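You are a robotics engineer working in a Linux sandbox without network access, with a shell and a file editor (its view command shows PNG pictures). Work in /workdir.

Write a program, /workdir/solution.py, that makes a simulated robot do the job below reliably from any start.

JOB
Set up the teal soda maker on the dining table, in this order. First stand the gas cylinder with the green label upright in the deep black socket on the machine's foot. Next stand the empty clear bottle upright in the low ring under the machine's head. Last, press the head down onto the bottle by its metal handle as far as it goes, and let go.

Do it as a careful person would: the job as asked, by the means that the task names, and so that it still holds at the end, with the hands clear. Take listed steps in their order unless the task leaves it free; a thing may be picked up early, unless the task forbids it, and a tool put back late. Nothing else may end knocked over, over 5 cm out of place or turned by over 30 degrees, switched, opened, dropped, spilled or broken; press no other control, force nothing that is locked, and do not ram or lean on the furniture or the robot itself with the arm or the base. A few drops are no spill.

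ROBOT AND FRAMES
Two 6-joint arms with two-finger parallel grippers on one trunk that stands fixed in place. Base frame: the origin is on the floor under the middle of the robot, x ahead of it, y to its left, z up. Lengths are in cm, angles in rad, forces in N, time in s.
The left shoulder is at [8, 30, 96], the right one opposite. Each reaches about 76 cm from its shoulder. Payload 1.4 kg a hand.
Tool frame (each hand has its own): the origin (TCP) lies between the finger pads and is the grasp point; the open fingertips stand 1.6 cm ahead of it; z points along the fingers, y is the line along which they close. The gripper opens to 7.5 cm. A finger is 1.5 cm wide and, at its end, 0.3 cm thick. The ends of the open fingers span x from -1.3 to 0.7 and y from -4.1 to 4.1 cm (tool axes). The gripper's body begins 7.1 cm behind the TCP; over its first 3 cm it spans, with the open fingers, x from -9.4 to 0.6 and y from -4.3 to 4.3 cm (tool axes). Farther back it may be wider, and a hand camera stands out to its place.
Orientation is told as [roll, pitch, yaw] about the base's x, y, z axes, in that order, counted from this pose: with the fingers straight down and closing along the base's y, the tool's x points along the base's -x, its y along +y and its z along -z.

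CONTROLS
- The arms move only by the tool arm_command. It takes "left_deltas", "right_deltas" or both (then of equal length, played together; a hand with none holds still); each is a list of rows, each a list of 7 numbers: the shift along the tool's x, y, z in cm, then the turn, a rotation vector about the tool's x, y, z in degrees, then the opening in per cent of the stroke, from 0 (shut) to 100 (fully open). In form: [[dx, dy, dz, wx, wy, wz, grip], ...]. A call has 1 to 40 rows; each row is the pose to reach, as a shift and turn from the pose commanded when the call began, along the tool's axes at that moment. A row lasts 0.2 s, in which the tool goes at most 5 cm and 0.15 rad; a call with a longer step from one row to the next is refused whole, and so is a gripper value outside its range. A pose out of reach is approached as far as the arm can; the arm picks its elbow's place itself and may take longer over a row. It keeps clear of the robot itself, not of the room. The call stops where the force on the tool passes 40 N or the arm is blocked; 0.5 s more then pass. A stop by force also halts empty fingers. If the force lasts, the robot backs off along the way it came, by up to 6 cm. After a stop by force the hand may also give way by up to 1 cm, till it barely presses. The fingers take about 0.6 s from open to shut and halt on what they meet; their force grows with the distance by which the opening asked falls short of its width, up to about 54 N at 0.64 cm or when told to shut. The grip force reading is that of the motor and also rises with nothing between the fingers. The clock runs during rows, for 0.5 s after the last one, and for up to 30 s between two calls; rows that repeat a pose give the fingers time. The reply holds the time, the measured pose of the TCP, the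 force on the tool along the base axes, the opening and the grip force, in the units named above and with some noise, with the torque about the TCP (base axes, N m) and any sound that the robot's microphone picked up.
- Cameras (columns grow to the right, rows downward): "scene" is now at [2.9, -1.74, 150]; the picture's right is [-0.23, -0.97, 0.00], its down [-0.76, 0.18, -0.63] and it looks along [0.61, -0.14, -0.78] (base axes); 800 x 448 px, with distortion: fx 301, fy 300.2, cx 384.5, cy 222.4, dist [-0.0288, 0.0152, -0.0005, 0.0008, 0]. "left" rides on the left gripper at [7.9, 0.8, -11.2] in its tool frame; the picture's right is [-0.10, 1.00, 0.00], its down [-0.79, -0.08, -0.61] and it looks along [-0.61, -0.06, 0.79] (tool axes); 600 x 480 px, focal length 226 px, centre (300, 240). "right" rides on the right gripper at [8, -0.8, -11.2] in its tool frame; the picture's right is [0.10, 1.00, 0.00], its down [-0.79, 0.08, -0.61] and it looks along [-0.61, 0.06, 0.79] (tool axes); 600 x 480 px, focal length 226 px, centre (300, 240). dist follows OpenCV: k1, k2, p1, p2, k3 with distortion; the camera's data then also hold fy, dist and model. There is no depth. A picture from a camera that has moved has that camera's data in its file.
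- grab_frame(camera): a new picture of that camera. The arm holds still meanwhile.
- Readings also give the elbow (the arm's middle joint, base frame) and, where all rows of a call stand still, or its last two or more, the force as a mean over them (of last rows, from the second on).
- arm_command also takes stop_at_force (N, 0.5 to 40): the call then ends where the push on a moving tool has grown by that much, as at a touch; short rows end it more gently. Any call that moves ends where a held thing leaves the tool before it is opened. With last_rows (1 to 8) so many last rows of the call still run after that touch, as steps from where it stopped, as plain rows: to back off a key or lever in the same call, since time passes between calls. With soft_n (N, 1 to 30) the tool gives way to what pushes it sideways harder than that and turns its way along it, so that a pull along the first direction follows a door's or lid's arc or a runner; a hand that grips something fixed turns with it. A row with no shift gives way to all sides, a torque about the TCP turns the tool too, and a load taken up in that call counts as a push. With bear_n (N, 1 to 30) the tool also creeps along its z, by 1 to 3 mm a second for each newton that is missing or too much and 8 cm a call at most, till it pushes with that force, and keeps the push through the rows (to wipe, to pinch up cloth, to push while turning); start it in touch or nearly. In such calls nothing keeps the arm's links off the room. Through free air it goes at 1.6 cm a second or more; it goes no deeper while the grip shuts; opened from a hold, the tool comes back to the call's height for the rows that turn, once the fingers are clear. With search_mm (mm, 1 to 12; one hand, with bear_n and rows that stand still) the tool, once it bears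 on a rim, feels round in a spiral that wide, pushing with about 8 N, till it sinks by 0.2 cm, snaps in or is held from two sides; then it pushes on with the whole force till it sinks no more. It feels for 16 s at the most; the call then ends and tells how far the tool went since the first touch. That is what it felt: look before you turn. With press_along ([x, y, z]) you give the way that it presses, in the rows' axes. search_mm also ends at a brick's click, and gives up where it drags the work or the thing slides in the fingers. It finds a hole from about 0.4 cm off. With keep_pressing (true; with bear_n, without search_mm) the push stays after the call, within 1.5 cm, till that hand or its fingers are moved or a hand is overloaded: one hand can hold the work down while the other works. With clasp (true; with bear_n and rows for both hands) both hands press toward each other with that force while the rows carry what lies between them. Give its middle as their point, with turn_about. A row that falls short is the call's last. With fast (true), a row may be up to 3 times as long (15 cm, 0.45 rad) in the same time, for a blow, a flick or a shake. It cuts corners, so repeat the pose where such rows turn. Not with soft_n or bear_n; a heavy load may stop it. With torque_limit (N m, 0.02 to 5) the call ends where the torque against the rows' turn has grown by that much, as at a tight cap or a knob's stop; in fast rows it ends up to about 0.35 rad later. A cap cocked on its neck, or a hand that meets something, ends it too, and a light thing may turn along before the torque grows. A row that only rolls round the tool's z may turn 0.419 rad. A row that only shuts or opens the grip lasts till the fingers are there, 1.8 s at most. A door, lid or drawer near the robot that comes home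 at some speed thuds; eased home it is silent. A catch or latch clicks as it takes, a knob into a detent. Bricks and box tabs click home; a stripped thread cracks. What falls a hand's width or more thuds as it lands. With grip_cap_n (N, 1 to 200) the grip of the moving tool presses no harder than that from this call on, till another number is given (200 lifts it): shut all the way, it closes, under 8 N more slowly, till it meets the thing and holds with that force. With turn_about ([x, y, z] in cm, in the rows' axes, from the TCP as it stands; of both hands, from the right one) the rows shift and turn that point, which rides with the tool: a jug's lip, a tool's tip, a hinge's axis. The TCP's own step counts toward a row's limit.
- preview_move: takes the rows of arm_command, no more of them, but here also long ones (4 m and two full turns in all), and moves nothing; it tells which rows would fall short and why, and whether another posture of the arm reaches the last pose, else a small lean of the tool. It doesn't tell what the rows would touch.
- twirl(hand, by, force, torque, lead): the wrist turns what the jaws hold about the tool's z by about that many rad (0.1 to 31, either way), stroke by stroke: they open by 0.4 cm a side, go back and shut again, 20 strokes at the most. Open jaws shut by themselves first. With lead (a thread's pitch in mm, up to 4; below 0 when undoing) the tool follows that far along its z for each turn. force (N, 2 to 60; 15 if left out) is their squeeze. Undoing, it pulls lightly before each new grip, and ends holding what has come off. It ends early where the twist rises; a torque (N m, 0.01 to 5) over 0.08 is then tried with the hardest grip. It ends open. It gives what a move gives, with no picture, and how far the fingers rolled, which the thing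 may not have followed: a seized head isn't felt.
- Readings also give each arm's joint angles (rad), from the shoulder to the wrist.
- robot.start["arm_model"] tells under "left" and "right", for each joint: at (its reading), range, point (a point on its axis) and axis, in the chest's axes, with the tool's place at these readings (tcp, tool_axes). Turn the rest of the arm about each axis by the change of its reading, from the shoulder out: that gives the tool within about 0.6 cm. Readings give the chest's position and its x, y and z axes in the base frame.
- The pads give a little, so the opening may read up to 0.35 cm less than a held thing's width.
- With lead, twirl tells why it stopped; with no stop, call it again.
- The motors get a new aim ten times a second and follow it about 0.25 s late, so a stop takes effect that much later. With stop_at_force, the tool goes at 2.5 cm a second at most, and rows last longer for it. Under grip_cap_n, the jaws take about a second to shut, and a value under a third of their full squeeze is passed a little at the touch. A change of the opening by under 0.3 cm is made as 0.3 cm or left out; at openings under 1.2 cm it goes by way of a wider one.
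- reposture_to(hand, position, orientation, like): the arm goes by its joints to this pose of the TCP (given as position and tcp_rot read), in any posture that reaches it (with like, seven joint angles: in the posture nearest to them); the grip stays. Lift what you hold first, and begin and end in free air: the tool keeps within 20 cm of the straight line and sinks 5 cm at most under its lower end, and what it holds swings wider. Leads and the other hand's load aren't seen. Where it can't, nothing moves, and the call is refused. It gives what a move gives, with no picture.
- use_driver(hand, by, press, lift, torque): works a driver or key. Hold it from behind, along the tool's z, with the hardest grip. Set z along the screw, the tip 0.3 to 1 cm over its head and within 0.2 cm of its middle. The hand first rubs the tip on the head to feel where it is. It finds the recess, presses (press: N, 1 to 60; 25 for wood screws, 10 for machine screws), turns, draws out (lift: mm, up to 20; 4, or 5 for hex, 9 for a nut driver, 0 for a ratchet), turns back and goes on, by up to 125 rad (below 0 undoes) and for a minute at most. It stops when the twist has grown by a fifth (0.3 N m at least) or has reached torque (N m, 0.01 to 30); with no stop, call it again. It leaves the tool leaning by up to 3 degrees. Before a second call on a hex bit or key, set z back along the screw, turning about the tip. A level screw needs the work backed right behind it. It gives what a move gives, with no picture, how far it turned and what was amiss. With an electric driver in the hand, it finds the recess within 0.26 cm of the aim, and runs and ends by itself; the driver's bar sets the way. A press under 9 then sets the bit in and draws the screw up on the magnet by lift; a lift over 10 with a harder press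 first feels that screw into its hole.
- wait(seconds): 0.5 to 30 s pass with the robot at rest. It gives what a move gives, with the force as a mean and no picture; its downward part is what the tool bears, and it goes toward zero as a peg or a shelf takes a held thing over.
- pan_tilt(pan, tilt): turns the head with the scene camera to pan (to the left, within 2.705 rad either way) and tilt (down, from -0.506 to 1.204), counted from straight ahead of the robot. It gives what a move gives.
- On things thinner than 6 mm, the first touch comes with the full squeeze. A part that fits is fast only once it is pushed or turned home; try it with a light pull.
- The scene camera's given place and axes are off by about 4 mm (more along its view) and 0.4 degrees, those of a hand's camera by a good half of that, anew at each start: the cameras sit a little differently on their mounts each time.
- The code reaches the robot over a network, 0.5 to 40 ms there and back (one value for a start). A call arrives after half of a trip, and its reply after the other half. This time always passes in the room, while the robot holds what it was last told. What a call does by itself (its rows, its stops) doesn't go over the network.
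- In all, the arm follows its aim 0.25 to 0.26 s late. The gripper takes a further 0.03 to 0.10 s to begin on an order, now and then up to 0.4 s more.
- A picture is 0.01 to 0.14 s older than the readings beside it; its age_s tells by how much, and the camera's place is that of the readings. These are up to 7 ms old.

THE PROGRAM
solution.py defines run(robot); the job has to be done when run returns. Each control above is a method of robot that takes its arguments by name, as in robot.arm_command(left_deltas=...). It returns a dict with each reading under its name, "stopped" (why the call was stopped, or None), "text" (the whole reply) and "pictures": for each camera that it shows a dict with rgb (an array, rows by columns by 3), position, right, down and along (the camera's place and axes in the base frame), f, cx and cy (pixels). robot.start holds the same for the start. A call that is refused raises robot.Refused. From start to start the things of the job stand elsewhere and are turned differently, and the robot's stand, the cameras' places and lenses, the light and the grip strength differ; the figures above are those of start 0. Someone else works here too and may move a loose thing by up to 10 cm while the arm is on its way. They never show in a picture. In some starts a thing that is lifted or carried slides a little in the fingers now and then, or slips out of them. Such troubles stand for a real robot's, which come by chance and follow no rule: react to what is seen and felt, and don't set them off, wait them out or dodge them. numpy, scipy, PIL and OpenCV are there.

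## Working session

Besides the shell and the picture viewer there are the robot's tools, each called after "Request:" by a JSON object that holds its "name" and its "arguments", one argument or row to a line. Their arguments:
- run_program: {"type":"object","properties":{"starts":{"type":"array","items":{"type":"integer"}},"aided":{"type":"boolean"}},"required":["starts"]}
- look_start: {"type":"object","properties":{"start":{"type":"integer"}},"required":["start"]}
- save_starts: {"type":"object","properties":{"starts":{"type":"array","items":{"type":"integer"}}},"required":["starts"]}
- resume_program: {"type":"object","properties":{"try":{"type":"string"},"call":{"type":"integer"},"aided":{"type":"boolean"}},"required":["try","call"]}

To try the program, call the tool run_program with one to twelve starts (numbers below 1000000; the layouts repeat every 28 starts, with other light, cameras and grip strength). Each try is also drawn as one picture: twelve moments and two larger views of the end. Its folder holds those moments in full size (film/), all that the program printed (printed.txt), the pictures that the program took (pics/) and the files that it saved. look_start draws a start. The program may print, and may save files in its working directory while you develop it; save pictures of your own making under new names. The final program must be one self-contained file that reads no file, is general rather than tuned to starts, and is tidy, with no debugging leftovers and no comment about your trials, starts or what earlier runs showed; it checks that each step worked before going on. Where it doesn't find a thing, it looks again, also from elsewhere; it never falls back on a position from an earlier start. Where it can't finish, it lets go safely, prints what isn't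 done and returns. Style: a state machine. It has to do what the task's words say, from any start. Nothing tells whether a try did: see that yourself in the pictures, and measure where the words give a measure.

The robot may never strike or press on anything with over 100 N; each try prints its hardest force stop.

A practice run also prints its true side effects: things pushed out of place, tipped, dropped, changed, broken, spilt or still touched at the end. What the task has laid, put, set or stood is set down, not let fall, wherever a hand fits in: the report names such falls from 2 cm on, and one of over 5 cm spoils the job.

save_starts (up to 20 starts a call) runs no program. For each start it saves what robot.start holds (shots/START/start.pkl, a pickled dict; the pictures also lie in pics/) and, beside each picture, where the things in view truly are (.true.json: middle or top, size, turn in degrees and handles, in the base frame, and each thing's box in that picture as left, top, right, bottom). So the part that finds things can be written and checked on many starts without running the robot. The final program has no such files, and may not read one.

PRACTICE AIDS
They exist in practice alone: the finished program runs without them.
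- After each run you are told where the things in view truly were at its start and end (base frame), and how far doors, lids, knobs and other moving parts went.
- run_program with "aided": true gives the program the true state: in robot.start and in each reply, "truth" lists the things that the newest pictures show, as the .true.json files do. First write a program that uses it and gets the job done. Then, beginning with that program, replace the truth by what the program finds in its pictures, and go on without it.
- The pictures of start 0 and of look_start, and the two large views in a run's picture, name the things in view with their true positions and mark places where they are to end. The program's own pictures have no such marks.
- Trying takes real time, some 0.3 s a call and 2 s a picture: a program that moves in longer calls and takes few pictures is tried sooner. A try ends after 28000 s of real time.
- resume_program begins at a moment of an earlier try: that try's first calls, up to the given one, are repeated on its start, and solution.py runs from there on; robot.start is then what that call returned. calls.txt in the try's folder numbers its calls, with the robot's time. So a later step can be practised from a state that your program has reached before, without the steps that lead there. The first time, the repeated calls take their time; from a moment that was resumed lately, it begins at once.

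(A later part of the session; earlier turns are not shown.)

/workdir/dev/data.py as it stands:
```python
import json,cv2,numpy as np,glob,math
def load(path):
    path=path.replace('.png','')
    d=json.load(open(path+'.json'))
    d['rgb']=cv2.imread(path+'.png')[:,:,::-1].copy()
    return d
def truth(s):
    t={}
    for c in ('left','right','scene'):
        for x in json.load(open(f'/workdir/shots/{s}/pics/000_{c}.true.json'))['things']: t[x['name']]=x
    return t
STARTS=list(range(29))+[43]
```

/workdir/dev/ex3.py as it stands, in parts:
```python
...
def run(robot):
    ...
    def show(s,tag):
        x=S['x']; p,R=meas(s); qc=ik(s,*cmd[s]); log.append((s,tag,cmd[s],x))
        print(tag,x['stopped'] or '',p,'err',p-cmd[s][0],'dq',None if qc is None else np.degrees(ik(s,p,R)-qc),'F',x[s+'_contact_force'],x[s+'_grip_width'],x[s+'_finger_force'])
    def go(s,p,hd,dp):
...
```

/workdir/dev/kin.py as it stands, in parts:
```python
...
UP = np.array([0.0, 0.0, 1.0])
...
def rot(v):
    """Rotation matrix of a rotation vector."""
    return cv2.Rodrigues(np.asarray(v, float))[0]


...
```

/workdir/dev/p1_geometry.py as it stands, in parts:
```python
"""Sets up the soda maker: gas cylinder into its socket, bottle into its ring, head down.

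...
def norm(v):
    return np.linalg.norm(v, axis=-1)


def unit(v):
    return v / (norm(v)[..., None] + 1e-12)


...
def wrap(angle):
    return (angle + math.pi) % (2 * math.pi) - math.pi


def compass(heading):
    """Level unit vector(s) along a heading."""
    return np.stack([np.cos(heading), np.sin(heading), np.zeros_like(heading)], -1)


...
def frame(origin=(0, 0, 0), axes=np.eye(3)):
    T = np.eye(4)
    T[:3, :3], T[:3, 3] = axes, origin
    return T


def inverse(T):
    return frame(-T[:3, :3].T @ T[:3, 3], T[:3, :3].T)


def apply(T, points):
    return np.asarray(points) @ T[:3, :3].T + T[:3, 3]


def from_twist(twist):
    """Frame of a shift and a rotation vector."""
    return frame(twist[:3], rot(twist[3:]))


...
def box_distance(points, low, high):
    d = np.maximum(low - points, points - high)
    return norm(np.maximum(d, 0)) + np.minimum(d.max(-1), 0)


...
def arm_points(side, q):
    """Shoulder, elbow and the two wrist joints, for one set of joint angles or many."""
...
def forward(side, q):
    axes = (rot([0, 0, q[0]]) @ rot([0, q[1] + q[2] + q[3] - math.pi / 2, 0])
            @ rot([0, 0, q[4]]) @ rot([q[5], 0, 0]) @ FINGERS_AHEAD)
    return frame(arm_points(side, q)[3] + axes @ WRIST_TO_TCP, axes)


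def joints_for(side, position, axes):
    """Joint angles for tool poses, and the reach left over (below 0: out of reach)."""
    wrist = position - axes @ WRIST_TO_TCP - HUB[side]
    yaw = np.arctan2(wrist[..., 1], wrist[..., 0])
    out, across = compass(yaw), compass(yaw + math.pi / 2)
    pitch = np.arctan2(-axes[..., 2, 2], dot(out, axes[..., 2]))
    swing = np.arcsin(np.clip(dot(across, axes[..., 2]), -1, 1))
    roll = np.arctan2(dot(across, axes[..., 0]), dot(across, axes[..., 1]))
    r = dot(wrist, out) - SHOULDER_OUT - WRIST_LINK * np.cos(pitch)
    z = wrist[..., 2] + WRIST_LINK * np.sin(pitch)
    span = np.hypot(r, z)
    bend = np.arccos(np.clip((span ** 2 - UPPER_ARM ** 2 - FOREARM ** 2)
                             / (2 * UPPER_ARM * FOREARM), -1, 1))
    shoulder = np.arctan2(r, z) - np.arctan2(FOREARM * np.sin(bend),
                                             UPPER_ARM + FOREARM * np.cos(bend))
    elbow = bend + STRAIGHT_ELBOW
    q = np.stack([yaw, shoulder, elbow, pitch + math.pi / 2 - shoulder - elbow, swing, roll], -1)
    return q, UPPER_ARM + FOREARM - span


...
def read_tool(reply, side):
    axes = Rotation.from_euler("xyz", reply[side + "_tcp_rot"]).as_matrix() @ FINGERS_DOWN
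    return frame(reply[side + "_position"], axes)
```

View /tmp/m.png

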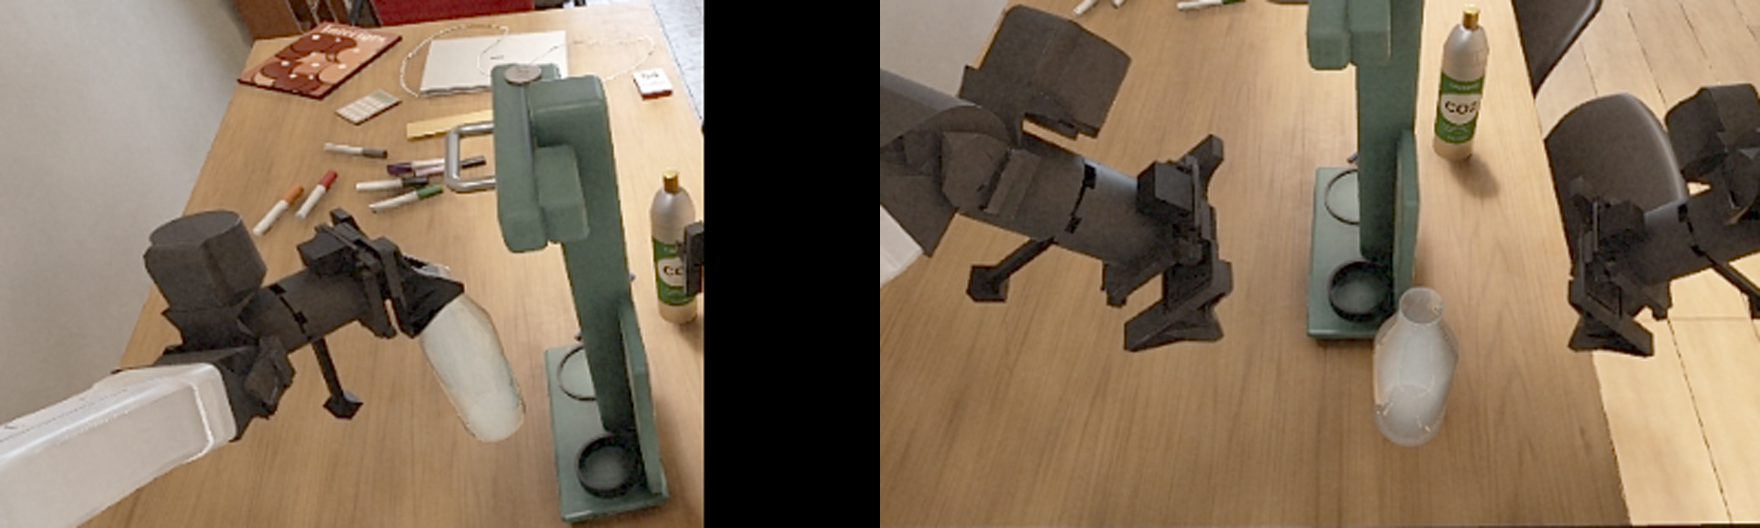

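```bash
cd /workdir/dev && cat > p2_shapes.py <<'EOF'
# -------------------------------------------------------------------- shapes

TEAL_EDGE, BLACK_EDGE, LABEL_EDGE, LABEL_RIM, METAL_EDGE, CLEAR_EDGE = range(6)
FULL_OPENING = 7.5


def hand_balls(opening):
    """Balls (x, y, z, radius) that fill the hand and its camera, in the tool frame."""
    finger = [(0, 0.1, 1.3, 0.3), (-0.3, 0.35, -0.3, 0.55), (-0.2, 0.8, -2.4, 0.85),
              (-0.3, 1.2, -4.6, 1.1), (-0.3, 1.2, -6.3, 1.1), (-2.6, 0.3, -2.2, 0.7),
              (-4.0, 0.8, -5.2, 1.3)]
    balls = [(x, s * (opening / 2 + y), z, r) for s in (-1, 1) for x, y, z, r in finger]
    balls += [(x, y, -8.6, 1.5) for x in (-0.8, -4.4, -8.0) for y in (-2.9, 0.0, 2.9)]
    balls += [(-4.4, 0, -12.0, 3.3), (-8.3, 0, -10.5, 2.2), (8.3, 0, -11.8, 2.6),
              (3.5, 0, -13.5, 1.4)]
    return np.array(balls)


def arm_balls(side, q, position, axes, opening):
    """Centres and radii of balls that fill an arm and its hand, for many poses at once."""
    shoulder, elbow, pitch, wrist = np.moveaxis(arm_points(side, q), -2, 0)
    across = compass(q[..., 0] + math.pi / 2)
    forearm = unit(pitch - elbow)
    knuckle = elbow + 5.8 * np.cross(forearm, across) + 1.4 * forearm
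    motor = wrist + 6.5 * np.cross(unit(wrist - pitch), across)
    links = [(wrist, 3.8), (motor, 3.9), (pitch, 4.2), (elbow, 5.5), (knuckle, 5.0)]
    links += [(knuckle + k * (pitch - knuckle), 3.4) for k in (0.25, 0.45, 0.63, 0.8)]
    links += [(shoulder + k * (elbow - shoulder), 3.8) for k in (0.4, 0.58, 0.76)]
    hand = hand_balls(opening)
    centres = np.concatenate([position[..., None, :] + hand[:, :3] @ np.swapaxes(axes, -1, -2),
                              np.stack([c for c, _ in links], -2)], -2)
    return centres, np.r_[hand[:, 3], [r for _, r in links]]


def hand_hulls(opening):
    """Corners of the convex parts that a hand's camera sees of its own hand."""
    finger = [(0.7, 0, 1.7), (-0.6, 0, 1.7), (0.7, 0.4, 1.7), (0.9, 2.6, -4.5), (0.9, 2.6, -7.1),
              (0.9, 0, -7.1), (-5.5, 0, -4.2), (-5.5, 2.3, -7.1)]
    hulls = [[(x, s * (opening / 2 + y), z) for x, y, z in finger] for s in (-1, 1)]
    hulls.append(list(itertools.product((1.7, -9.4), (-4.3, 4.3), (-7.1, -13.0))))
    return [np.array(h, float) for h in hulls]


def crease_outline(eye, points, tangents, face_a, face_b):
    """Outward normals of creases as seen from the eye, and which creases are an outline."""
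    normals = unit(np.cross(tangents, points - eye))
    normals *= np.sign(dot(normals, face_a + face_b))[:, None]
    return normals, dot(face_a, points - eye) * dot(face_b, points - eye) < 0


class Holder:
    """A round socket on the machine's foot."""

    def __init__(self, x, inner, outer, depth):
        self.floor = np.array([x, 0.0, 2.2])
        self.inner, self.outer, self.depth = inner, outer, depth


SOCKET = Holder(-8.2, 3.4, 3.9, 2.3)
RING = Holder(7.5, 4.5, 5.0, 0.7)


class Machine:
    """The soda maker. Its x runs from the socket to the ring, its y out of the open front."""

    name = "machine"
    FIXED = [((-13.55, -6.55, 0.35), (13.55, 6.55, 2.2), 0.92),
             ((-2.95, -6.05, 1.0), (1.97, -0.05, 47.5), 0.85),
             ((-12.73, -6.05, 1.0), (12.33, -4.57, 26.42), 0.6)]
    HEAD = [((-11.42, 0.2, 40.9), (10.94, 3.28, 44.65), 0.55),
            ((-10.87, -2.9, 40.9), (9.87, 1.2, 44.65), 0.55)]
    FITTINGS = [((-5.3, 3.0, 42.1), (4.3, 7.7, 43.5)),
                ((7.2, -0.3, 29.1), (7.8, 0.3, 41.0)),
                ((-10.0, -2.0, 40.0), (9.5, 2.0, 41.0))]
    HANDLE_TOP = np.array([-0.5, 7.0, 43.5])
    NOZZLE_TIP = 29.1
    STROKE = 12.6

    def __init__(self):
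        self.slide = 0.0

    def teal_boxes(self):
        return ([(np.array(a), np.array(b), r) for a, b, r in self.FIXED]
                + [(a - self.slide * UP, b - self.slide * UP, r) for a, b, r in self.HEAD])

    def distance(self, points, skip_handle=False):
        boxes = [(a + r, b - r, r) for a, b, r in self.teal_boxes()]
        boxes += [(a - self.slide * UP, b - self.slide * UP, 0.0)
                  for a, b in self.FITTINGS[skip_handle:]]
        reach = np.array([SOCKET.outer, SOCKET.outer, SOCKET.depth])
        boxes.append((SOCKET.floor - reach, SOCKET.floor + reach, 0.0))
        return np.min([box_distance(points, a, b) - r for a, b, r in boxes], 0)

    def first_hit(self, eye, points):
        """Where sight lines first meet the machine (1 is at the point), and if it is teal there."""
        d = points - eye + 1e-9
        nearest = np.full(len(points), np.inf)
        for low, high, radius in self.teal_boxes():
            t0, t1 = (low + 0.3 * radius - eye) / d, (high - 0.3 * radius - eye) / d
            enter, leave = np.minimum(t0, t1).max(1), np.maximum(t0, t1).min(1)
            nearest = np.where((enter < leave) & (enter > 0), np.minimum(nearest, enter), nearest)
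        teal = np.isfinite(nearest)
        for holder in (SOCKET, RING):
            t = (holder.floor[2] + np.linspace(0, holder.depth, 14) - eye[2]) / d[:, 2:]
            r = norm((eye - holder.floor)[:2] + t[..., None] * d[:, None, :2])
            t = np.where((r > holder.inner) & (r < holder.outer) & (t > 0), t, np.inf).min(1)
            teal &= nearest < t
            nearest = np.minimum(nearest, t)
        return nearest, teal

    def hides(self, eye, points):
        return self.first_hit(eye, points)[0] < 0.99

    def outline(self, eye, focal):
        """Points, outward normals and kinds of the edges that the eye sees."""
        rows, e = [], np.eye(3)
        for low, high, radius in self.teal_boxes():
            middle, half = (low + high) / 2, (high - low) / 2 - radius
            for i, sa, sb in itertools.product(range(3), (-1, 1), (-1, 1)):
                a, b = sa * e[i - 1], sb * e[i - 2]
                rows += [(*(middle + half * (a + b + k * e[i])), *e[i], *a, *b, radius, TEAL_EDGE)
                         for k in np.linspace(-1, 1, int(half[i] * 2.6) + 3)[1:-1]]
        for holder, sa, sb in itertools.product((SOCKET, RING), (-1, 1), (-1, 1)):
            centre = holder.floor + (sb > 0) * holder.depth * UP
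            radius = holder.outer if sa > 0 else holder.inner
            rows += [(*(centre + radius * d), -d[1], d[0], 0, *(sa * d), *(sb * UP), 0, BLACK_EDGE)
                     for d in compass(np.arange(32) * math.pi / 16)]
        rows = np.array(rows)
        normals, seen = crease_outline(eye, *np.split(rows[:, :12], 4, 1))
        normals, rows = normals[seen], rows[seen]
        points, kinds = rows[:, :3] + normals * rows[:, 12:13], rows[:, 13].astype(int)
        beyond, on_teal = self.first_hit(
            eye, points + normals * (3 * norm(points - eye) / focal)[:, None])
        within, in_teal = self.first_hit(eye, points - 0.1 * normals)
        seen = np.where(kinds == TEAL_EDGE, np.isinf(beyond),
                        on_teal & (beyond > 0.95) & np.isfinite(within) & ~in_teal)
        return points[seen], normals[seen], kinds[seen]


class Vessel:
    """A thing that is round about its z axis, with its origin in the middle of its base."""

    def __init__(self, name, profile, edge, holder, grasp_height, weight, label=None):
        self.name, self.edge, self.holder, self.label = name, edge, holder, label
        self.heights, self.radii = np.array(profile, float).T
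        self.height, self.radius = self.heights[-1], self.radii.max()
        self.grasp_height, self.weight = grasp_height, weight
        self.grasp_width = 2 * self.radius_at(grasp_height)

    def radius_at(self, z):
        return np.interp(z, self.heights, self.radii, left=0, right=0)

    def balls(self):
        z = np.linspace(self.radius, self.height - self.radii[-1], 9)
        return z[:, None] * UP, np.minimum(self.radius_at(z), self.height - z)

    def distance(self, points):
        z = np.clip(points[..., 2], 0, self.height)
        side, end = norm(points[..., :2]) - self.radius_at(z), np.abs(points[..., 2] - z)
        return np.where(end > 0, np.hypot(np.maximum(side, 0), end), side)

    def crossed(self, eye, points, limit=np.inf):
        """Whether sight lines pass through the thing before `limit` times the point's distance."""
        d = unit(points - eye)
        t = (d @ (self.height / 2 * UP - eye))[:, None] + np.linspace(-13, 13, 80)
        p = eye + t[..., None] * d[:, None]
        inside = norm(p[..., :2]) < self.radius_at(p[..., 2])
        return (inside & (t > 0) & (t < limit * norm(points - eye)[:, None])).any(1)

    def hides(self, eye, points):
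        return self.crossed(eye, points, 1.0) & (self.edge != CLEAR_EDGE)

    def outline(self, eye, focal):
        """Points, outward normals and kinds of the edges that the eye sees."""
        slopes = np.diff(self.radii) / np.diff(self.heights)
        z = np.tile(np.arange(0.25, self.height, 0.4), 2)
        r, slope = self.radius_at(z), slopes[np.searchsorted(self.heights, z) - 1]
        cos = (r - slope * (z - eye[2])) / norm(eye[:2])
        out = compass(math.atan2(eye[1], eye[0])
                      + np.repeat([-1, 1], len(z) // 2) * np.arccos(np.clip(cos, -1, 1)))
        real = np.abs(cos) < 1
        points = [(r[:, None] * out + z[:, None] * UP)[real]]
        normals = [unit(out - slope[:, None] * UP)[real]]
        for i in (0, 1, len(self.heights) - 1):
            out = compass(np.arange(0, 2 * math.pi, 0.4 / self.radii[i]))
            faces = [0 * out - UP] + [unit(out - s * UP) for s in slopes] + [0 * out + UP]
            rim = self.radii[i] * out + self.heights[i] * UP
            n, real = crease_outline(eye, rim, np.cross(UP, out), faces[i], faces[i + 1])
            points.append(rim[real])
            normals.append(n[real])
        points, normals = np.concatenate(points), np.concatenate(normals)
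        outer = ~self.crossed(eye, points + 0.05 * normals)
        points, normals = points[outer], normals[outer]
        kinds = np.full(len(points), self.edge)
        if self.label:
            kinds[(points[:, 2] > self.label[0]) & (points[:, 2] < self.label[1])] = LABEL_EDGE
            out = compass(np.arange(0, 2 * math.pi, 0.12))
            for height, way in zip(self.label, (-1, 1)):
                rim = self.radius * out + height * UP
                facing = dot(out, unit(eye - rim)) > 0.3
                n = unit(np.cross(np.cross(UP, out), rim - eye))[facing]
                points = np.r_[points, rim[facing]]
                normals = np.r_[normals, n * np.sign(n[:, 2:] * way)]
                kinds = np.r_[kinds, np.full(len(n), LABEL_RIM)]
        return points, normals, kinds


CYLINDER = Vessel("gas cylinder", [(0, 2.8), (0.3, 3.0), (19.0, 3.0), (21.3, 2.3), (22.5, 1.2),
                                   (22.6, 0.9), (25.0, 0.9)],
                  METAL_EDGE, SOCKET, grasp_height=16.0, weight=8.5, label=(3.5, 15.5))
BOTTLE = Vessel("bottle", [(0, 3.55), (0.7, 3.95), (16.5, 3.95), (22.3, 1.85), (25.0, 1.85)],
                CLEAR_EDGE, RING, grasp_height=23.4, weight=1.3)
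VESSELS = (CYLINDER, BOTTLE)


EOF
cat > p3_vision.py <<'EOF'
# -------------------------------------------------------------------- vision

def tealness(rgb):
    return (rgb[..., 1] - rgb[..., 0]) / (rgb[..., 1] + rgb[..., 0] + 20)


def greenness(rgb):
    return (2 * rgb[..., 1] - rgb[..., 0] - rgb[..., 2]) / (rgb.sum(-1) + 30)


def coolness(rgb):
    return (rgb[..., 1] + rgb[..., 2] - 2 * rgb[..., 0]) / (rgb.sum(-1) + 30)


def ramp(value, low, high):
    return np.clip((value - low) / (high - low), 0, 1)


def sample(image, pixels):
    """The image's values at fractional pixels, given in an array of any shape."""
    flat = np.clip(pixels.reshape(-1, 2), -1e4, 1e4).astype(np.float32)
    grid = np.r_[flat, np.zeros((1000 - len(flat) % 1000, 2), np.float32)].reshape(-1, 1000, 2)
    values = cv2.remap(image, grid, None, cv2.INTER_LINEAR, borderMode=cv2.BORDER_REPLICATE)
    tail = image.shape[2:]
    return values.reshape((-1,) + tail)[:len(flat)].reshape(pixels.shape[:-1] + tail)


class View:
    """A picture with its lens, its camera's frame as read, and a mask of its usable pixels."""

    def __init__(self, camera, picture):
        self.camera = camera
        self.rgb = cv2.GaussianBlur(np.asarray(picture["rgb"], np.float32), (0, 0), 0.7)
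        u, _, vt = np.linalg.svd(np.array([picture[k] for k in ("right", "down", "along")]).T)
        self.read = frame(picture["position"], u @ vt)
        self.focal = np.array([picture["f"], picture.get("fy", picture["f"])])
        self.centre = np.array([picture["cx"], picture["cy"]]) - 0.5
        self.distortion = picture.get("dist")
        self.usable = np.zeros(self.rgb.shape[:2], np.float32)
        self.usable[3:-3, 3:-3] = 1

    def pixels(self, points):
        """Pixels of points that are given in the camera's frame."""
        p = np.where(points[..., 2:] > 1, points[..., :2] / np.maximum(points[..., 2:], 1), 5.0)
        if self.distortion is not None:
            k1, k2, p1, p2, k3 = self.distortion
            x, y, r2 = p[..., 0], p[..., 1], dot(p, p)
            gain = 1 + r2 * (k1 + r2 * (k2 + r2 * k3))
            p = np.stack([x * gain + 2 * p1 * x * y + p2 * (r2 + 2 * x * x),
                          y * gain + p1 * (r2 + 2 * y * y) + 2 * p2 * x * y], -1)
        return p * self.focal + self.centre

    def blank(self, corners):
        """Takes a convex body, given in the camera's frame, out of the usable pixels."""
        hull = cv2.convexHull(self.pixels(corners).astype(np.int32))
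        cv2.fillConvexPoly(self.usable, hull, 0)
        cv2.polylines(self.usable, [hull], True, 0, 16)

    def edge_candidates(self, pixels, normals, kinds, span):
        """Offsets and strengths (0 to 1) of the fitting edges along each normal."""
        steps = np.arange(-span - 4, span + 5.0)
        line = pixels[:, None] + steps[:, None] * normals[:, None]
        tangents = (normals[:, ::-1] * [-1, 1])[:, None]
        strips = np.array([sample(self.rgb, line + k * tangents) for k in (-3, -1.5, 0, 1.5, 3)])
        mean = strips.mean(0)

        def at(k):
            return mean[:, 4 + k:len(steps) - 4 + k]

        inner, outer = (at(-2) + at(-3) + at(-4)) / 3, (at(2) + at(3)) / 2
        change = at(1) - at(-1)
        size = norm(change)
        slant = norm(strips[3] + strips[4] - strips[0] - strips[1])[:, 4:-4] / 4.5
        aligned = size ** 2 / (size ** 2 + (8 if span < 10 else 3) * slant ** 2 + 1e-6)
        green = ramp(greenness(inner) - greenness(outer), 0.04, 0.15)
        by_kind = {
            TEAL_EDGE: ramp(tealness(inner) - tealness(outer), 0.02, 0.09) * size / (size + 12),
            BLACK_EDGE: (change[..., 1] > 0) * size / (size + 10),
            LABEL_EDGE: (0.45 + 0.55 * green) * size / (size + 8),
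            LABEL_RIM: green * size / (size + 8),
            METAL_EDGE: 0.7 * size / (size + 12),
            CLEAR_EDGE: ((0.55 + 0.45 * ramp(coolness(inner) - coolness(outer), 0.0, 0.06))
                         * size / (size + 6)),
        }
        strength = np.choose(kinds[:, None], [by_kind[k] for k in sorted(by_kind)])
        strength *= aligned * (sample(self.usable, line[:, 4:-4]) > 0.99)
        before, here, after = size[:, :-2], size[:, 1:-1], size[:, 2:]
        strength = strength[:, 1:-1] * ((here > before) & (here >= after))
        offsets = steps[5:-5] + np.clip(
            0.5 * (before - after) / np.minimum(before - 2 * here + after, -1e-6), -0.5, 0.5)
        best = np.argsort(-strength, 1)[:, :3 + span // 4]
        return np.take_along_axis(offsets, best, 1), np.take_along_axis(strength, best, 1)


class Fit:
    """The pose of a shape in one picture, as a twist from its expected frame in the camera.

    Two further unknowns widen the outline, in pixels and in cm. `support` tells how well the
    `count` visible outline points lie on edges of the picture.
    """

    TRUST = 0.5

    def __init__(self, view, shape, expected, spread, hidden, rng):
        self.view, self.shape, self.expected, self.hidden = view, shape, expected, hidden
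        prior = np.diag([0] * 6 + [0.35 ** 2, 0.04 ** 2])
        prior[:6, :6] = spread
        self.stiffness = np.linalg.inv(prior)
        self.twist, self.spread = np.zeros(8), prior
        self.support, self.count, self.score = 0.0, 0, 0.0
        tries = rng.standard_normal((120, 8)) @ np.linalg.cholesky(prior).T
        tries *= np.linspace(0, 1.6, len(tries))[:, None]
        for scale, most in ((1.0, 44), (0.15, 8), (0.0, 4)):
            if not self.improve(scale * tries[::1 if scale == 1 else 6], most):
                break

    def visible_outline(self):
        """Pixels, normals and kinds of the outline, and its motion with the unknowns."""
        T = self.expected @ from_twist(self.twist[:6])
        eye = inverse(T)[:3, 3]
        points, normals, kinds = self.shape.outline(eye, self.view.focal[0])
        pixels = self.view.pixels(apply(T, points))
        seen = (sample(self.view.usable, pixels) > 0.99) & ~self.hidden(apply(T, points))
        points, normals, kinds, pixels = points[seen], normals[seen], kinds[seen], pixels[seen]
        tangents = unit(np.cross(normals, points - eye))
        along, out = (100 * (self.view.pixels(apply(T, points + d / 100)) - pixels)
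                      for d in (tangents, normals))
        out -= unit(along) * dot(unit(along), out)[:, None]
        scale = norm(out)[:, None]
        motion = np.c_[scale * normals, scale * np.cross(points, normals), scale ** 0, scale]
        return pixels, unit(out), kinds, motion

    def improve(self, tries, most):
        """Lets each try climb to the nearest match with the edges and blends the best ones."""
        pixels, normals, kinds, motion = self.visible_outline()
        self.count, self.support = len(pixels), 0.0
        if self.count < 12:
            return False
        span = int(np.clip(2.6 * np.percentile((tries @ motion.T).std(0), 80) + 4, 4, most))
        offsets, strengths = self.view.edge_candidates(pixels, normals, kinds, span)
        finest = 0.8 + 0.035 * motion[:, 7]
        for blur in np.geomspace(max(span / 4, 1), 0.7, 14):
            width = np.maximum(blur, finest)
            miss = offsets - (tries @ motion.T)[..., None]
            match = strengths * np.exp(-0.5 * (miss / width[:, None]) ** 2)
            miss = np.take_along_axis(miss, match.argmax(2)[..., None], 2)[..., 0]
            match = match.max(2)
            weights = self.TRUST * match / width ** 2
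            normal = (weights[:, None] * motion.T) @ motion + self.stiffness
            pull = (weights * miss) @ motion - (self.twist + tries) @ self.stiffness
            tries = tries + np.linalg.solve(normal, pull[..., None])[..., 0]
        ends = self.twist + tries
        scores = self.TRUST * match.sum(1) - 0.5 * dot(ends @ self.stiffness, ends)
        best = scores.argmax()
        odds = np.exp(scores - scores[best])
        apart = ends - ends[best]
        self.twist = ends[best]
        self.spread = np.linalg.inv(normal[best]) + (odds * apart.T) @ apart / odds.sum()
        self.support, self.score = match[best].mean(), scores[best]
        return True


def best_apart(scores, places, count, distance):
    """Indices of the highest scores whose places lie some way apart."""
    scores, chosen = scores.copy(), []
    for _ in range(count):
        chosen.append(scores.argmax())
        scores[norm(places - places[chosen[-1]]) < distance] = -np.inf
    return chosen


def table_grid(step, height):
    x, y = np.meshgrid(np.arange(14, 100, step), np.arange(-65, 66, step))
    return np.c_[x.ravel(), y.ravel(), np.full(x.size, height)]


def machine_guesses(view, camera, machine, table):
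    """Frames on the table at which the machine would cover the most teal of the picture."""
    teal = cv2.GaussianBlur(tealness(view.rgb) * (greenness(view.rgb) > 0.04), (0, 0), 2.5)
    teal = (teal - cv2.GaussianBlur(teal, (0, 0), 40)) * view.usable
    inside = np.array([(x, y, 1.5) for x in (-12, -4, 4, 12) for y in (-5, 5)]
                      + [(x, -5.3, z) for x in (-11, -6, 6, 11) for z in (9, 17, 25)]
                      + [(-0.5, -3, z) for z in (12, 22, 30, 35, 40, 46)]
                      + [(x, y, 43 - machine.slide) for x in (-10, -5, 4, 9) for y in (-1.5, 2)])
    places, headings = table_grid(1.5, table), np.arange(-180, 180, 7.5) * DEG
    to_camera = inverse(camera)
    scores = np.array([
        sample(teal, view.pixels(apply(to_camera, places[:, None] + inside @ rot(h * UP).T)))
        .mean(1) for h in headings])
    poses = np.concatenate([np.c_[places, np.tile(12 * compass(h), (len(places), 1))]
                            for h in headings])
    return [frame(poses[i, :3], rot(headings[i // len(places)] * UP))
            for i in best_apart(scores.ravel(), poses, 5, 5.0)]


def vessel_guesses(view, camera, vessel, table, lying):
    """Frames on the table at which the vessel's colour stands out from what is beside it."""
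    colour = cv2.GaussianBlur((greenness if vessel.label else coolness)(view.rgb), (0, 0), 1.5)
    heights = np.array([4.5, 5.5, 14, 15] if vessel.label else [1, 4, 7, 10, 13, 16, 19])
    places = table_grid(1.5 if lying else 1.0, table + lying * vessel.radius)
    stances = ([rot(h * DEG * UP) @ rot([0, math.pi / 2, 0]) for h in range(0, 360, 12)]
               if lying else [np.eye(3)])
    to_camera, scores = inverse(camera), []
    for axes in stances:
        middle = places[:, None] + heights[:, None] * axes[:, 2]
        aside = unit(np.cross(middle - camera[:3, 3], axes[:, 2]))
        aside *= vessel.radius_at(heights)[:, None]
        pixels = [view.pixels(apply(to_camera, middle + k * aside)) for k in (-1.4, -.5, .5, 1.4)]
        a, b, c, d = (sample(colour, p) for p in pixels)
        step = np.clip(np.minimum(b - a, c - d), -0.1, 0.4 if vessel.label else 0.2)
        if not vessel.label:
            step *= sample(tealness(view.rgb), pixels[1]) < 0.12
        scores.append((step * sample(view.usable, pixels[1])).mean(1))
    ends = np.concatenate([np.c_[places, places + 10 * axes[:, 2]] for axes in stances])
    return [frame(ends[i, :3], stances[i // len(places)])
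            for i in best_apart(np.ravel(scores), ends, 10 if lying else 6, 5.0)]


EOF
cat > p4_world.py <<'EOF'
# ------------------------------------------------------- what is known of the scene

TABLE_HEIGHT = 76.0
ARM_ERRORS = {
    "zero": np.array([1, 1, 1, 3, 3, 3]) * DEG,
    "gain": np.full(6, 0.4 * DEG),
    "flex": np.array([0.01, 0.12, 0.12, 0.1, 0.1, 0.1]),
    "play": np.array([0.1, 0.1, 0.15, 0.3, 0.35, 0.35]) * DEG,
    "base": np.array([1, 1, 0.6, 0.3 * DEG, 0.3 * DEG, 0.1 * DEG]),
    "tool": np.array([0.25, 0.25, 0.25, 0.3 * DEG, 0.3 * DEG, 0.1 * DEG]),
    "lens": np.array([0.13, 0.13, 0.2, 0.17 * DEG, 0.17 * DEG, 0.17 * DEG]),
}
SCENE_LENS = np.array([0.25, 0.25, 0.4, 0.27 * DEG, 0.27 * DEG, 0.27 * DEG])
PICTURE_NOISE = np.array([0.04, 0.04, 0.04, 0.1 * DEG, 0.1 * DEG, 0.15 * DEG])
GOOD_SUPPORT = {"machine": 0.4, "gas cylinder": 0.36, "bottle": 0.3}
SHOVE = np.array([1, 1, 0, 0, 0, 3 * DEG])
ROLL_AWAY = np.array([0, 1, 1, 5 * DEG, 0, 0])
SLIDE = np.array([0.1, 0.02, 0.6, 0.3 * DEG, 2.0 * DEG, 0])


class World:
    """A Kalman filter over the things' poses and the errors of the arms and cameras.

    A thing's frame is its parent's (the table or a hand), then its `mount`, then the filter's
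    twist, and then a step down its axis by `pivot`.
    """

    def __init__(self):
        self.machine = Machine()
        self.rng = np.random.default_rng(0)
        sigmas = {(side, name): s for side in SIDES for name, s in ARM_ERRORS.items()}
        sigmas.update({("scene", "lens"): SCENE_LENS, "table": np.array([0.5])})
        sigmas.update({thing: np.zeros(6) for thing in (self.machine, *VESSELS)})
        ends = np.cumsum([len(s) for s in sigmas.values()])
        self.part = {k: slice(end - len(s), end) for (k, s), end in zip(sigmas.items(), ends)}
        self.x = np.zeros(ends[-1])
        self.P = np.diag(np.concatenate(list(sigmas.values())) ** 2)
        self.parent, self.mount, self.pivot = {}, {}, {}
        self.joints, self.opening, self.read = {}, {}, {}
        self.load = dict.fromkeys(SIDES, 0.0)
        self.give = {side: np.zeros(6) for side in SIDES}

    def take_readings(self, reply):
        for side in SIDES:
            T = self.read[side] = read_tool(reply, side)
            q = joints_for(side, T[:3, 3], T[:3, :3])[0]
            if side in self.joints:
                keep = math.exp(-norm(q - self.joints[side]) / 0.8)
                self.loosen((side, "play"), ARM_ERRORS["play"] * math.sqrt(1 - keep ** 2), keep)
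            self.joints[side], self.opening[side] = q, reply[side + "_grip_width"]
            self.give[side] = sag(side, q) * self.load[side]

    def loosen(self, key, sigmas, keep=1.0):
        """Keeps a share of what is known of one part of the state and adds doubt to it."""
        i = self.part[key]
        self.x[i] *= keep
        self.P[i, :] *= keep
        self.P[:, i] *= keep
        self.P[i, i] += np.diag(np.square(sigmas))

    @property
    def table(self):
        return TABLE_HEIGHT + self.x[self.part["table"]][0]

    def tool(self, side, x=None, q=None):
        """The true tool frame at the joint readings q (the present ones if left out)."""
        x = self.x if x is None else x
        q = self.joints[side] if q is None else q
        zero, gain, flex, play, base, tool, _ = (x[self.part[side, k]] for k in ARM_ERRORS)
        bent = q + zero + play + gain * (q - [0, 0.4, 1.5, 0, 0, 0]) + flex * self.give[side]
        return (frame(HUB[side]) @ from_twist(base) @ frame(-HUB[side])
                @ forward(side, bent) @ from_twist(tool))

    def readings_for(self, side, goal):
        """The joint readings at which the tool is truly at the goal frame, and the spare reach."""
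        aim = goal
        for _ in range(4):
            q = joints_for(side, aim[:3, 3], aim[:3, :3])[0]
            aim = goal @ inverse(self.tool(side, q=q)) @ forward(side, q)
        return joints_for(side, aim[:3, 3], aim[:3, :3])

    def camera(self, view, x=None):
        x = self.x if x is None else x
        T = view.read @ from_twist(x[self.part[view.camera, "lens"]])
        if view.camera in SIDES:
            T = self.tool(view.camera, x) @ inverse(self.read[view.camera]) @ T
        return T

    def parent_frame(self, parent, x):
        if parent in SIDES:
            return self.tool(parent, x)
        return frame((TABLE_HEIGHT + x[self.part["table"]][0]) * UP)

    def frame_of(self, thing, x=None):
        x = self.x if x is None else x
        return (self.parent_frame(self.parent[thing], x) @ self.mount[thing]
                @ from_twist(x[self.part[thing]]) @ frame(-self.pivot[thing] * UP))

    def knows(self, thing):
        return thing in self.parent

    def held_by(self, side):
        return next((v for v in VESSELS if self.parent.get(v) == side), None)

    def sensitivity(self, frame_at):
        """How a frame, given as a function of the state, twists with the state."""
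        step = 1e-5
        back = inverse(frame_at(self.x))
        D = np.array([back @ frame_at(self.x + step * e) for e in np.eye(len(self.x))])
        return np.c_[D[:, :3, 3], D[:, 2, 1], D[:, 0, 2], D[:, 1, 0]].T / step

    def put(self, thing, T, sigmas):
        """Starts afresh with a thing that rests at the frame T."""
        self.parent[thing], self.pivot[thing] = "table", 0.0
        self.mount[thing] = frame(-self.table * UP) @ T
        self.loosen(thing, sigmas, keep=0.0)

    def attach(self, vessel, side):
        """From now on the vessel rides with a hand. Its y axis is turned to the jaws' line."""
        def in_hand(x):
            return inverse(self.tool(side, x)) @ self.frame_of(vessel, x)

        hand = inverse(in_hand(self.x))
        grip = frame(hand[2, 3] * UP, rot(math.atan2(-hand[0, 1], hand[1, 1]) * UP))
        change = np.eye(len(self.x))
        change[self.part[vessel]] = self.sensitivity(lambda x: in_hand(x) @ grip)
        self.mount[vessel] = in_hand(self.x) @ grip
        self.parent[vessel], self.pivot[vessel] = side, hand[2, 3]
        self.x[self.part[vessel]] = 0
        self.P = change @ self.P @ change.T
        rows = np.eye(len(self.x))[self.part[vessel]][[1, 3]]
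        self.loosen(vessel, [0.15, 0.5, 0.05, 1.5 * DEG, 0.5 * DEG, 0])
        off_centre = np.array([-self.mount[vessel][1, 3], self.mount[vessel][1, 2]])
        self.correct(rows, off_centre, [0.05, 0.3 * DEG])

    def correct(self, rows, surprise, sigmas):
        """The Kalman update for a measurement of `rows` times the state."""
        gain = self.P @ rows.T @ np.linalg.inv(rows @ self.P @ rows.T + np.diag(np.square(sigmas)))
        self.x += gain @ surprise
        self.P -= gain @ rows @ self.P
        self.P = (self.P + self.P.T) / 2

    def balls(self, side):
        T = self.tool(side)
        return arm_balls(side, joints_for(side, T[:3, 3], T[:3, :3])[0], T[:3, 3], T[:3, :3],
                         self.opening[side])

    def view(self, camera, picture):
        view = View(camera, picture)
        if camera in SIDES:
            to_camera = inverse(self.camera(view)) @ self.tool(camera)
            for hull in hand_hulls(self.opening[camera]):
                view.blank(apply(to_camera, hull))
        return view

    def hidden(self, view, points, but=None):
        """Which points of the base frame an arm or a thing hides from the camera."""
        eye = self.camera(view)[:3, 3]
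        hidden = np.zeros(len(points), bool)
        for thing in self.parent:
            if thing is not but:
                back = inverse(self.frame_of(thing))
                hidden |= thing.hides(apply(back, eye), apply(back, points))
        for side in SIDES:
            if side != view.camera:
                centres, radii = self.balls(side)
                along = unit(points - eye) @ (centres - eye).T
                near = norm(centres - eye) ** 2 - along ** 2 < (radii + 0.7) ** 2
                hidden |= (near & (along > 0) & (along < norm(points - eye)[:, None] + 1)).any(1)
        return hidden

    def fit(self, view, thing, doubt=np.zeros(6)):
        """Fits a thing's outline near its expected pose. Changes nothing."""
        def in_camera(x):
            return inverse(self.camera(view, x)) @ self.frame_of(thing, x)

        rows, camera = self.sensitivity(in_camera), self.camera(view)
        own = rows[:, self.part[thing]] * doubt
        spread = rows @ self.P @ rows.T + own @ own.T + np.diag(PICTURE_NOISE ** 2)
        fit = Fit(view, thing, in_camera(self.x), spread,
                  lambda points: self.hidden(view, apply(camera, points), thing), self.rng)
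        fit.rows, fit.doubt, fit.before = rows, doubt, spread
        fit.good = fit.count >= 25 and fit.support >= GOOD_SUPPORT[thing.name]
        return fit

    def accept(self, fit):
        """The Kalman update for a fit."""
        self.loosen(fit.shape, fit.doubt)
        root = np.linalg.cholesky(fit.before)
        white = np.linalg.inv(root)
        shares, axes = np.linalg.eigh(white @ fit.spread[:6, :6] @ white.T)
        gain = self.P @ fit.rows.T @ white.T
        self.x += gain @ white @ fit.twist[:6]
        self.P -= (gain @ axes * (1 - np.clip(shares, 0, 1))) @ (gain @ axes).T

    def follow(self, view, thing, doubt=np.zeros(6)):
        fit = self.fit(view, thing, doubt)
        if fit.good:
            self.accept(fit)
        return fit

    def search(self, view, thing, lying=False):
        """Looks for a thing all over the table. Returns whether it was found."""
        self.parent.pop(thing, None)
        if thing is self.machine:
            guesses = machine_guesses(view, self.camera(view), thing, self.table)
        else:
            guesses = vessel_guesses(view, self.camera(view), thing, self.table, lying)
        sigmas, found = 1.3 * (ROLL_AWAY if lying else SHOVE), []
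        for T in guesses:
            self.put(thing, T, sigmas)
            fit = self.fit(view, thing)
            if fit.good and fit.count >= 50 and not self.overlaps(thing):
                found.append(((fit.support - 0.25) * fit.count, T, fit))
        del self.parent[thing]
        if found:
            _, T, fit = max(found, key=lambda entry: entry[0])
            self.put(thing, T, sigmas)
            self.accept(fit)
        return bool(found)

    def overlaps(self, thing):
        if thing is self.machine:
            return False
        axis = apply(self.frame_of(thing), thing.balls()[0])
        return any(other.distance(apply(inverse(self.frame_of(other)), axis)).min() < 0.5
                   for other in self.parent if other is not thing)


EOF
cat > build.sh <<'EOF'
cd /workdir/dev && cat p[0-9]_*.py > sol.py
EOF
cat > dbg.py <<'EOF'
import numpy as np, cv2
from sol import *
def overlay(view,fits,sc=1,gamma=.7):
    im=cv2.resize((255*(np.clip(view.rgb[:,:,::-1],0,255)/255)**gamma).astype(np.uint8),None,fx=sc,fy=sc,interpolation=cv2.INTER_CUBIC)
    for f in fits:
        for q in f.visible_outline()[0]: cv2.circle(im,tuple(np.round(((q+.5)*sc-.5)*16).astype(int).tolist()),10,(0,0,255) if f.good else (255,0,0),-1,cv2.LINE_AA,4)
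    return im
EOF
cat > t1.py <<'EOF'
from dbg import *
from data import truth,STARTS
import pickle,time
np.set_printoptions(precision=2,suppress=True,linewidth=200)
for s in STARTS:
    d=pickle.load(open(f'../shots/{s}/start.pkl','rb')); t=truth(s); w=World(); w.take_readings(d); v=w.view('scene',d['pictures']['scene'])
    log=[]; of=w.fit
    def fit(*a,**k):
        f=of(*a,**k); log.append(f); f.pos=apply(w.camera(v)@f.expected@from_twist(f.twist[:6]),[0,0,0]); f.ov=w.overlaps(a[1]); return f
    w.fit=fit; out=[]; t0=time.time()
    for th,n in((w.machine,'soda maker'),(CYLINDER,'gas cylinder'),(BOTTLE,'soda bottle')):
        log.clear(); ok=w.search(v,th); c=np.array(t[n]['centre'][:2])
        good=max([(round(float(f.support),2),f.count) for f in log if norm(f.pos[:2]-c)<2],default=None); bad=max([(round(float(f.support),2),f.count) for f in log if norm(f.pos[:2]-c)>2 and not f.ov and f.count>=50],default=None)
        e=w.frame_of(th)[:2,3]-c if ok else None
        if th is w.machine: e0=e; T=w.frame_of(th); out.append('%.1f'%(wrap(math.atan2(T[1,0],T[0,0])-(t[n]['yaw']-180)*DEG)/DEG))
        elif ok: e=e-e0
        out+=[e,good,bad,'|']
    print(s,*out,'%.1f'%(time.time()-t0))
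EOF
sh build.sh; python3 t1.py
```

```text
0 0.3 [0.6  0.69] (0.46, 378) (0.33, 376) | [0.58 0.08] (0.47, 190) (0.18, 191) | [-0.12 -0.23] (0.54, 152) (0.82, 62) | 1.9
1 -0.0 [0.58 0.28] (0.52, 318) (0.16, 376) | [ 0.51 -0.3 ] (0.42, 187) (0.21, 120) | [34.96  9.49] (0.38, 159) (0.79, 52) | 1.7
2 -0.7 [ 0.22 -0.08] (0.58, 377) (0.35, 375) | [ 0.26 -0.1 ] (0.47, 190) (0.16, 187) | [-0.08  0.02] (0.65, 159) (0.85, 65) | 1.7
3 -0.7 [-0.11  0.33] (0.52, 379) (0.36, 382) | [0.4  0.07] (0.47, 190) (0.19, 190) | [44.05  7.5 ] (0.37, 152) (0.82, 68) | 1.6
4 -0.7 [ 0.23 -0.53] (0.54, 333) (0.16, 332) | [ 0.28 -0.28] (0.5, 188) (0.23, 190) | [-0.32  0.24] (0.51, 152) (0.86, 58) | 1.6
5 -0.0 [-0.11  0.72] (0.51, 370) (0.35, 353) | [0.52 0.04] (0.48, 190) (0.15, 190) | [ 0.23 -0.34] (0.58, 152) (0.84, 66) | 1.7
6 -0.2 [-0.37  0.1 ] (0.54, 326) (0.2, 382) | [ 0.39 -0.16] (0.46, 190) (0.2, 150) | [-0.06  0.03] (0.52, 155) (0.87, 56) | 1.7
7 -0.5 [0.98 0.36] (0.59, 376) (0.38, 375) | [ 0.31 -0.05] (0.48, 190) (0.19, 187) | [-0.18  0.04] (0.65, 154) (0.81, 77) | 1.7
8 -0.1 [-0.03  0.26] (0.55, 332) (0.21, 383) | [ 0.39 -0.06] (0.48, 189) (0.23, 190) | [0.02 0.01] (0.52, 154) (0.55, 61) | 1.7
9 -0.2 [ 0.8  -0.37] (0.56, 322) (0.2, 382) | [ 0.34 -0.18] (0.49, 189) (0.2, 186) | [-0.12 -0.06] (0.5, 152) (0.9, 54) | 1.7
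10 0.0 [-0.88  0.44] (0.55, 353) (0.3, 375) | [0.31 0.02] (0.5, 190) (0.23, 187) | [ 0.15 -0.01] (0.66, 155) (0.78, 61) | 1.7
11 -0.4 [-0.65  0.06] (0.51, 325) (0.22, 379) | [ 0.09 -0.15] (0.44, 189) (0.19, 190) | [0.07 0.07] (0.51, 148) (0.89, 54) | 1.6
12 -0.4 [-0.04 -0.07] (0.56, 378) (0.29, 373) | [ 0.27 -0.04] (0.49, 190) (0.18, 191) | [-0.24  0.05] (0.67, 153) (0.25, 156) | 1.7
13 -0.0 [-0.2   0.09] (0.6, 326) (0.26, 370) | [ 0.34 -0.11] (0.5, 190) (0.19, 155) | [ 0.18 -0.12] (0.63, 159) None | 1.8
14 0.0 [-0.84  0.08] (0.5, 346) (0.25, 378) | [0.3  0.05] (0.49, 190) (0.24, 191) | [0.15 0.01] (0.55, 157) (0.87, 66) | 1.7
15 -0.5 [0.64 0.17] (0.54, 292) (0.16, 374) | [ 0.3  -0.13] (0.49, 187) (0.21, 190) | [0.37 0.19] (0.56, 152) (0.3, 126) | 1.8
16 -0.2 [0.1  0.24] (0.53, 317) (0.22, 378) | [ 0.39 -0.09] (0.47, 189) (0.18, 190) | [41.03 11.28] None (0.88, 50) | 1.6
17 0.2 [0.09 0.78] (0.58, 334) (0.26, 368) | [ 0.42 -0.04] (0.51, 189) (0.21, 188) | [ 0.01 -0.2 ] (0.65, 153) (0.86, 63) | 1.7
18 1.0 [-0.08  1.01] (0.56, 375) (0.36, 380) | [0.44 0.07] (0.46, 190) (0.24, 187) | [42.3  17.36] (0.46, 155) (0.92, 80) | 1.7
19 0.0 [1.23 0.28] (0.49, 322) (0.2, 316) | [ 0.4  -0.05] (0.47, 189) (0.17, 190) | [-0.19 -0.04] (0.56, 157) (0.87, 54) | 1.7
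20 0.5 [-0.46  0.81] (0.5, 369) (0.28, 379) | [0.33 0.01] (0.48, 191) (0.21, 191) | [ 0.07 -0.18] (0.51, 152) (0.72, 76) | 1.7
21 0.1 [ 0.64 -0.2 ] (0.48, 366) (0.27, 384) | [ 0.5  -0.01] (0.46, 190) (0.23, 187) | [-0.23 -0.07] (0.57, 159) (0.86, 64) | 1.6
22 0.1 [0.76 0.25] (0.61, 377) (0.38, 382) | [ 0.39 -0.1 ] (0.51, 189) (0.18, 187) | [-0.19 -0.07] (0.75, 159) (0.8, 80) | 1.7
23 0.3 [-0.56  1.04] (0.49, 376) (0.37, 377) | [0.58 0.18] (0.49, 190) (0.11, 185) | [ 0.17 -0.27] (0.55, 159) (0.84, 66) | 1.6
24 0.4 [-0.09  0.65] (0.59, 342) (0.21, 269) | [0.44 0.05] (0.51, 190) (0.17, 188) | [ 0.27 -0.37] (0.64, 154) (0.65, 89) | 1.6
25 0.5 [-0.31 -0.05] (0.54, 374) (0.32, 375) | [ 0.44 -0.06] (0.5, 189) (0.17, 190) | [-0.08 -0.17] (0.65, 155) (0.72, 77) | 1.8
26 -0.4 [-0.32 -0.3 ] (0.52, 332) (0.3, 334) | [ 0.4  -0.14] (0.45, 190) (0.23, 174) | [ 0.28 -0.01] (0.44, 159) (0.15, 148) | 1.7
27 -0.4 [-0.55 -0.26] (0.52, 322) (0.2, 374) | [ 0.26 -0.17] (0.49, 189) (0.17, 191) | [ 0.2  -0.03] (0.47, 157) (0.15, 148) | 1.7
28 0.3 [0.07 0.68] (0.48, 374) (0.29, 382) | [0.5  0.06] (0.47, 190) (0.18, 186) | [-0.04 -0.19] (0.56, 151) (0.88, 59) | 1.7
43 -0.7 [-0.61 -0.19] (0.53, 292) (0.16, 376) | [ 0.19 -0.02] (0.48, 186) (0.24, 183) | [0.2  0.22] (0.47, 161) (0.3, 136) | 1.8
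```

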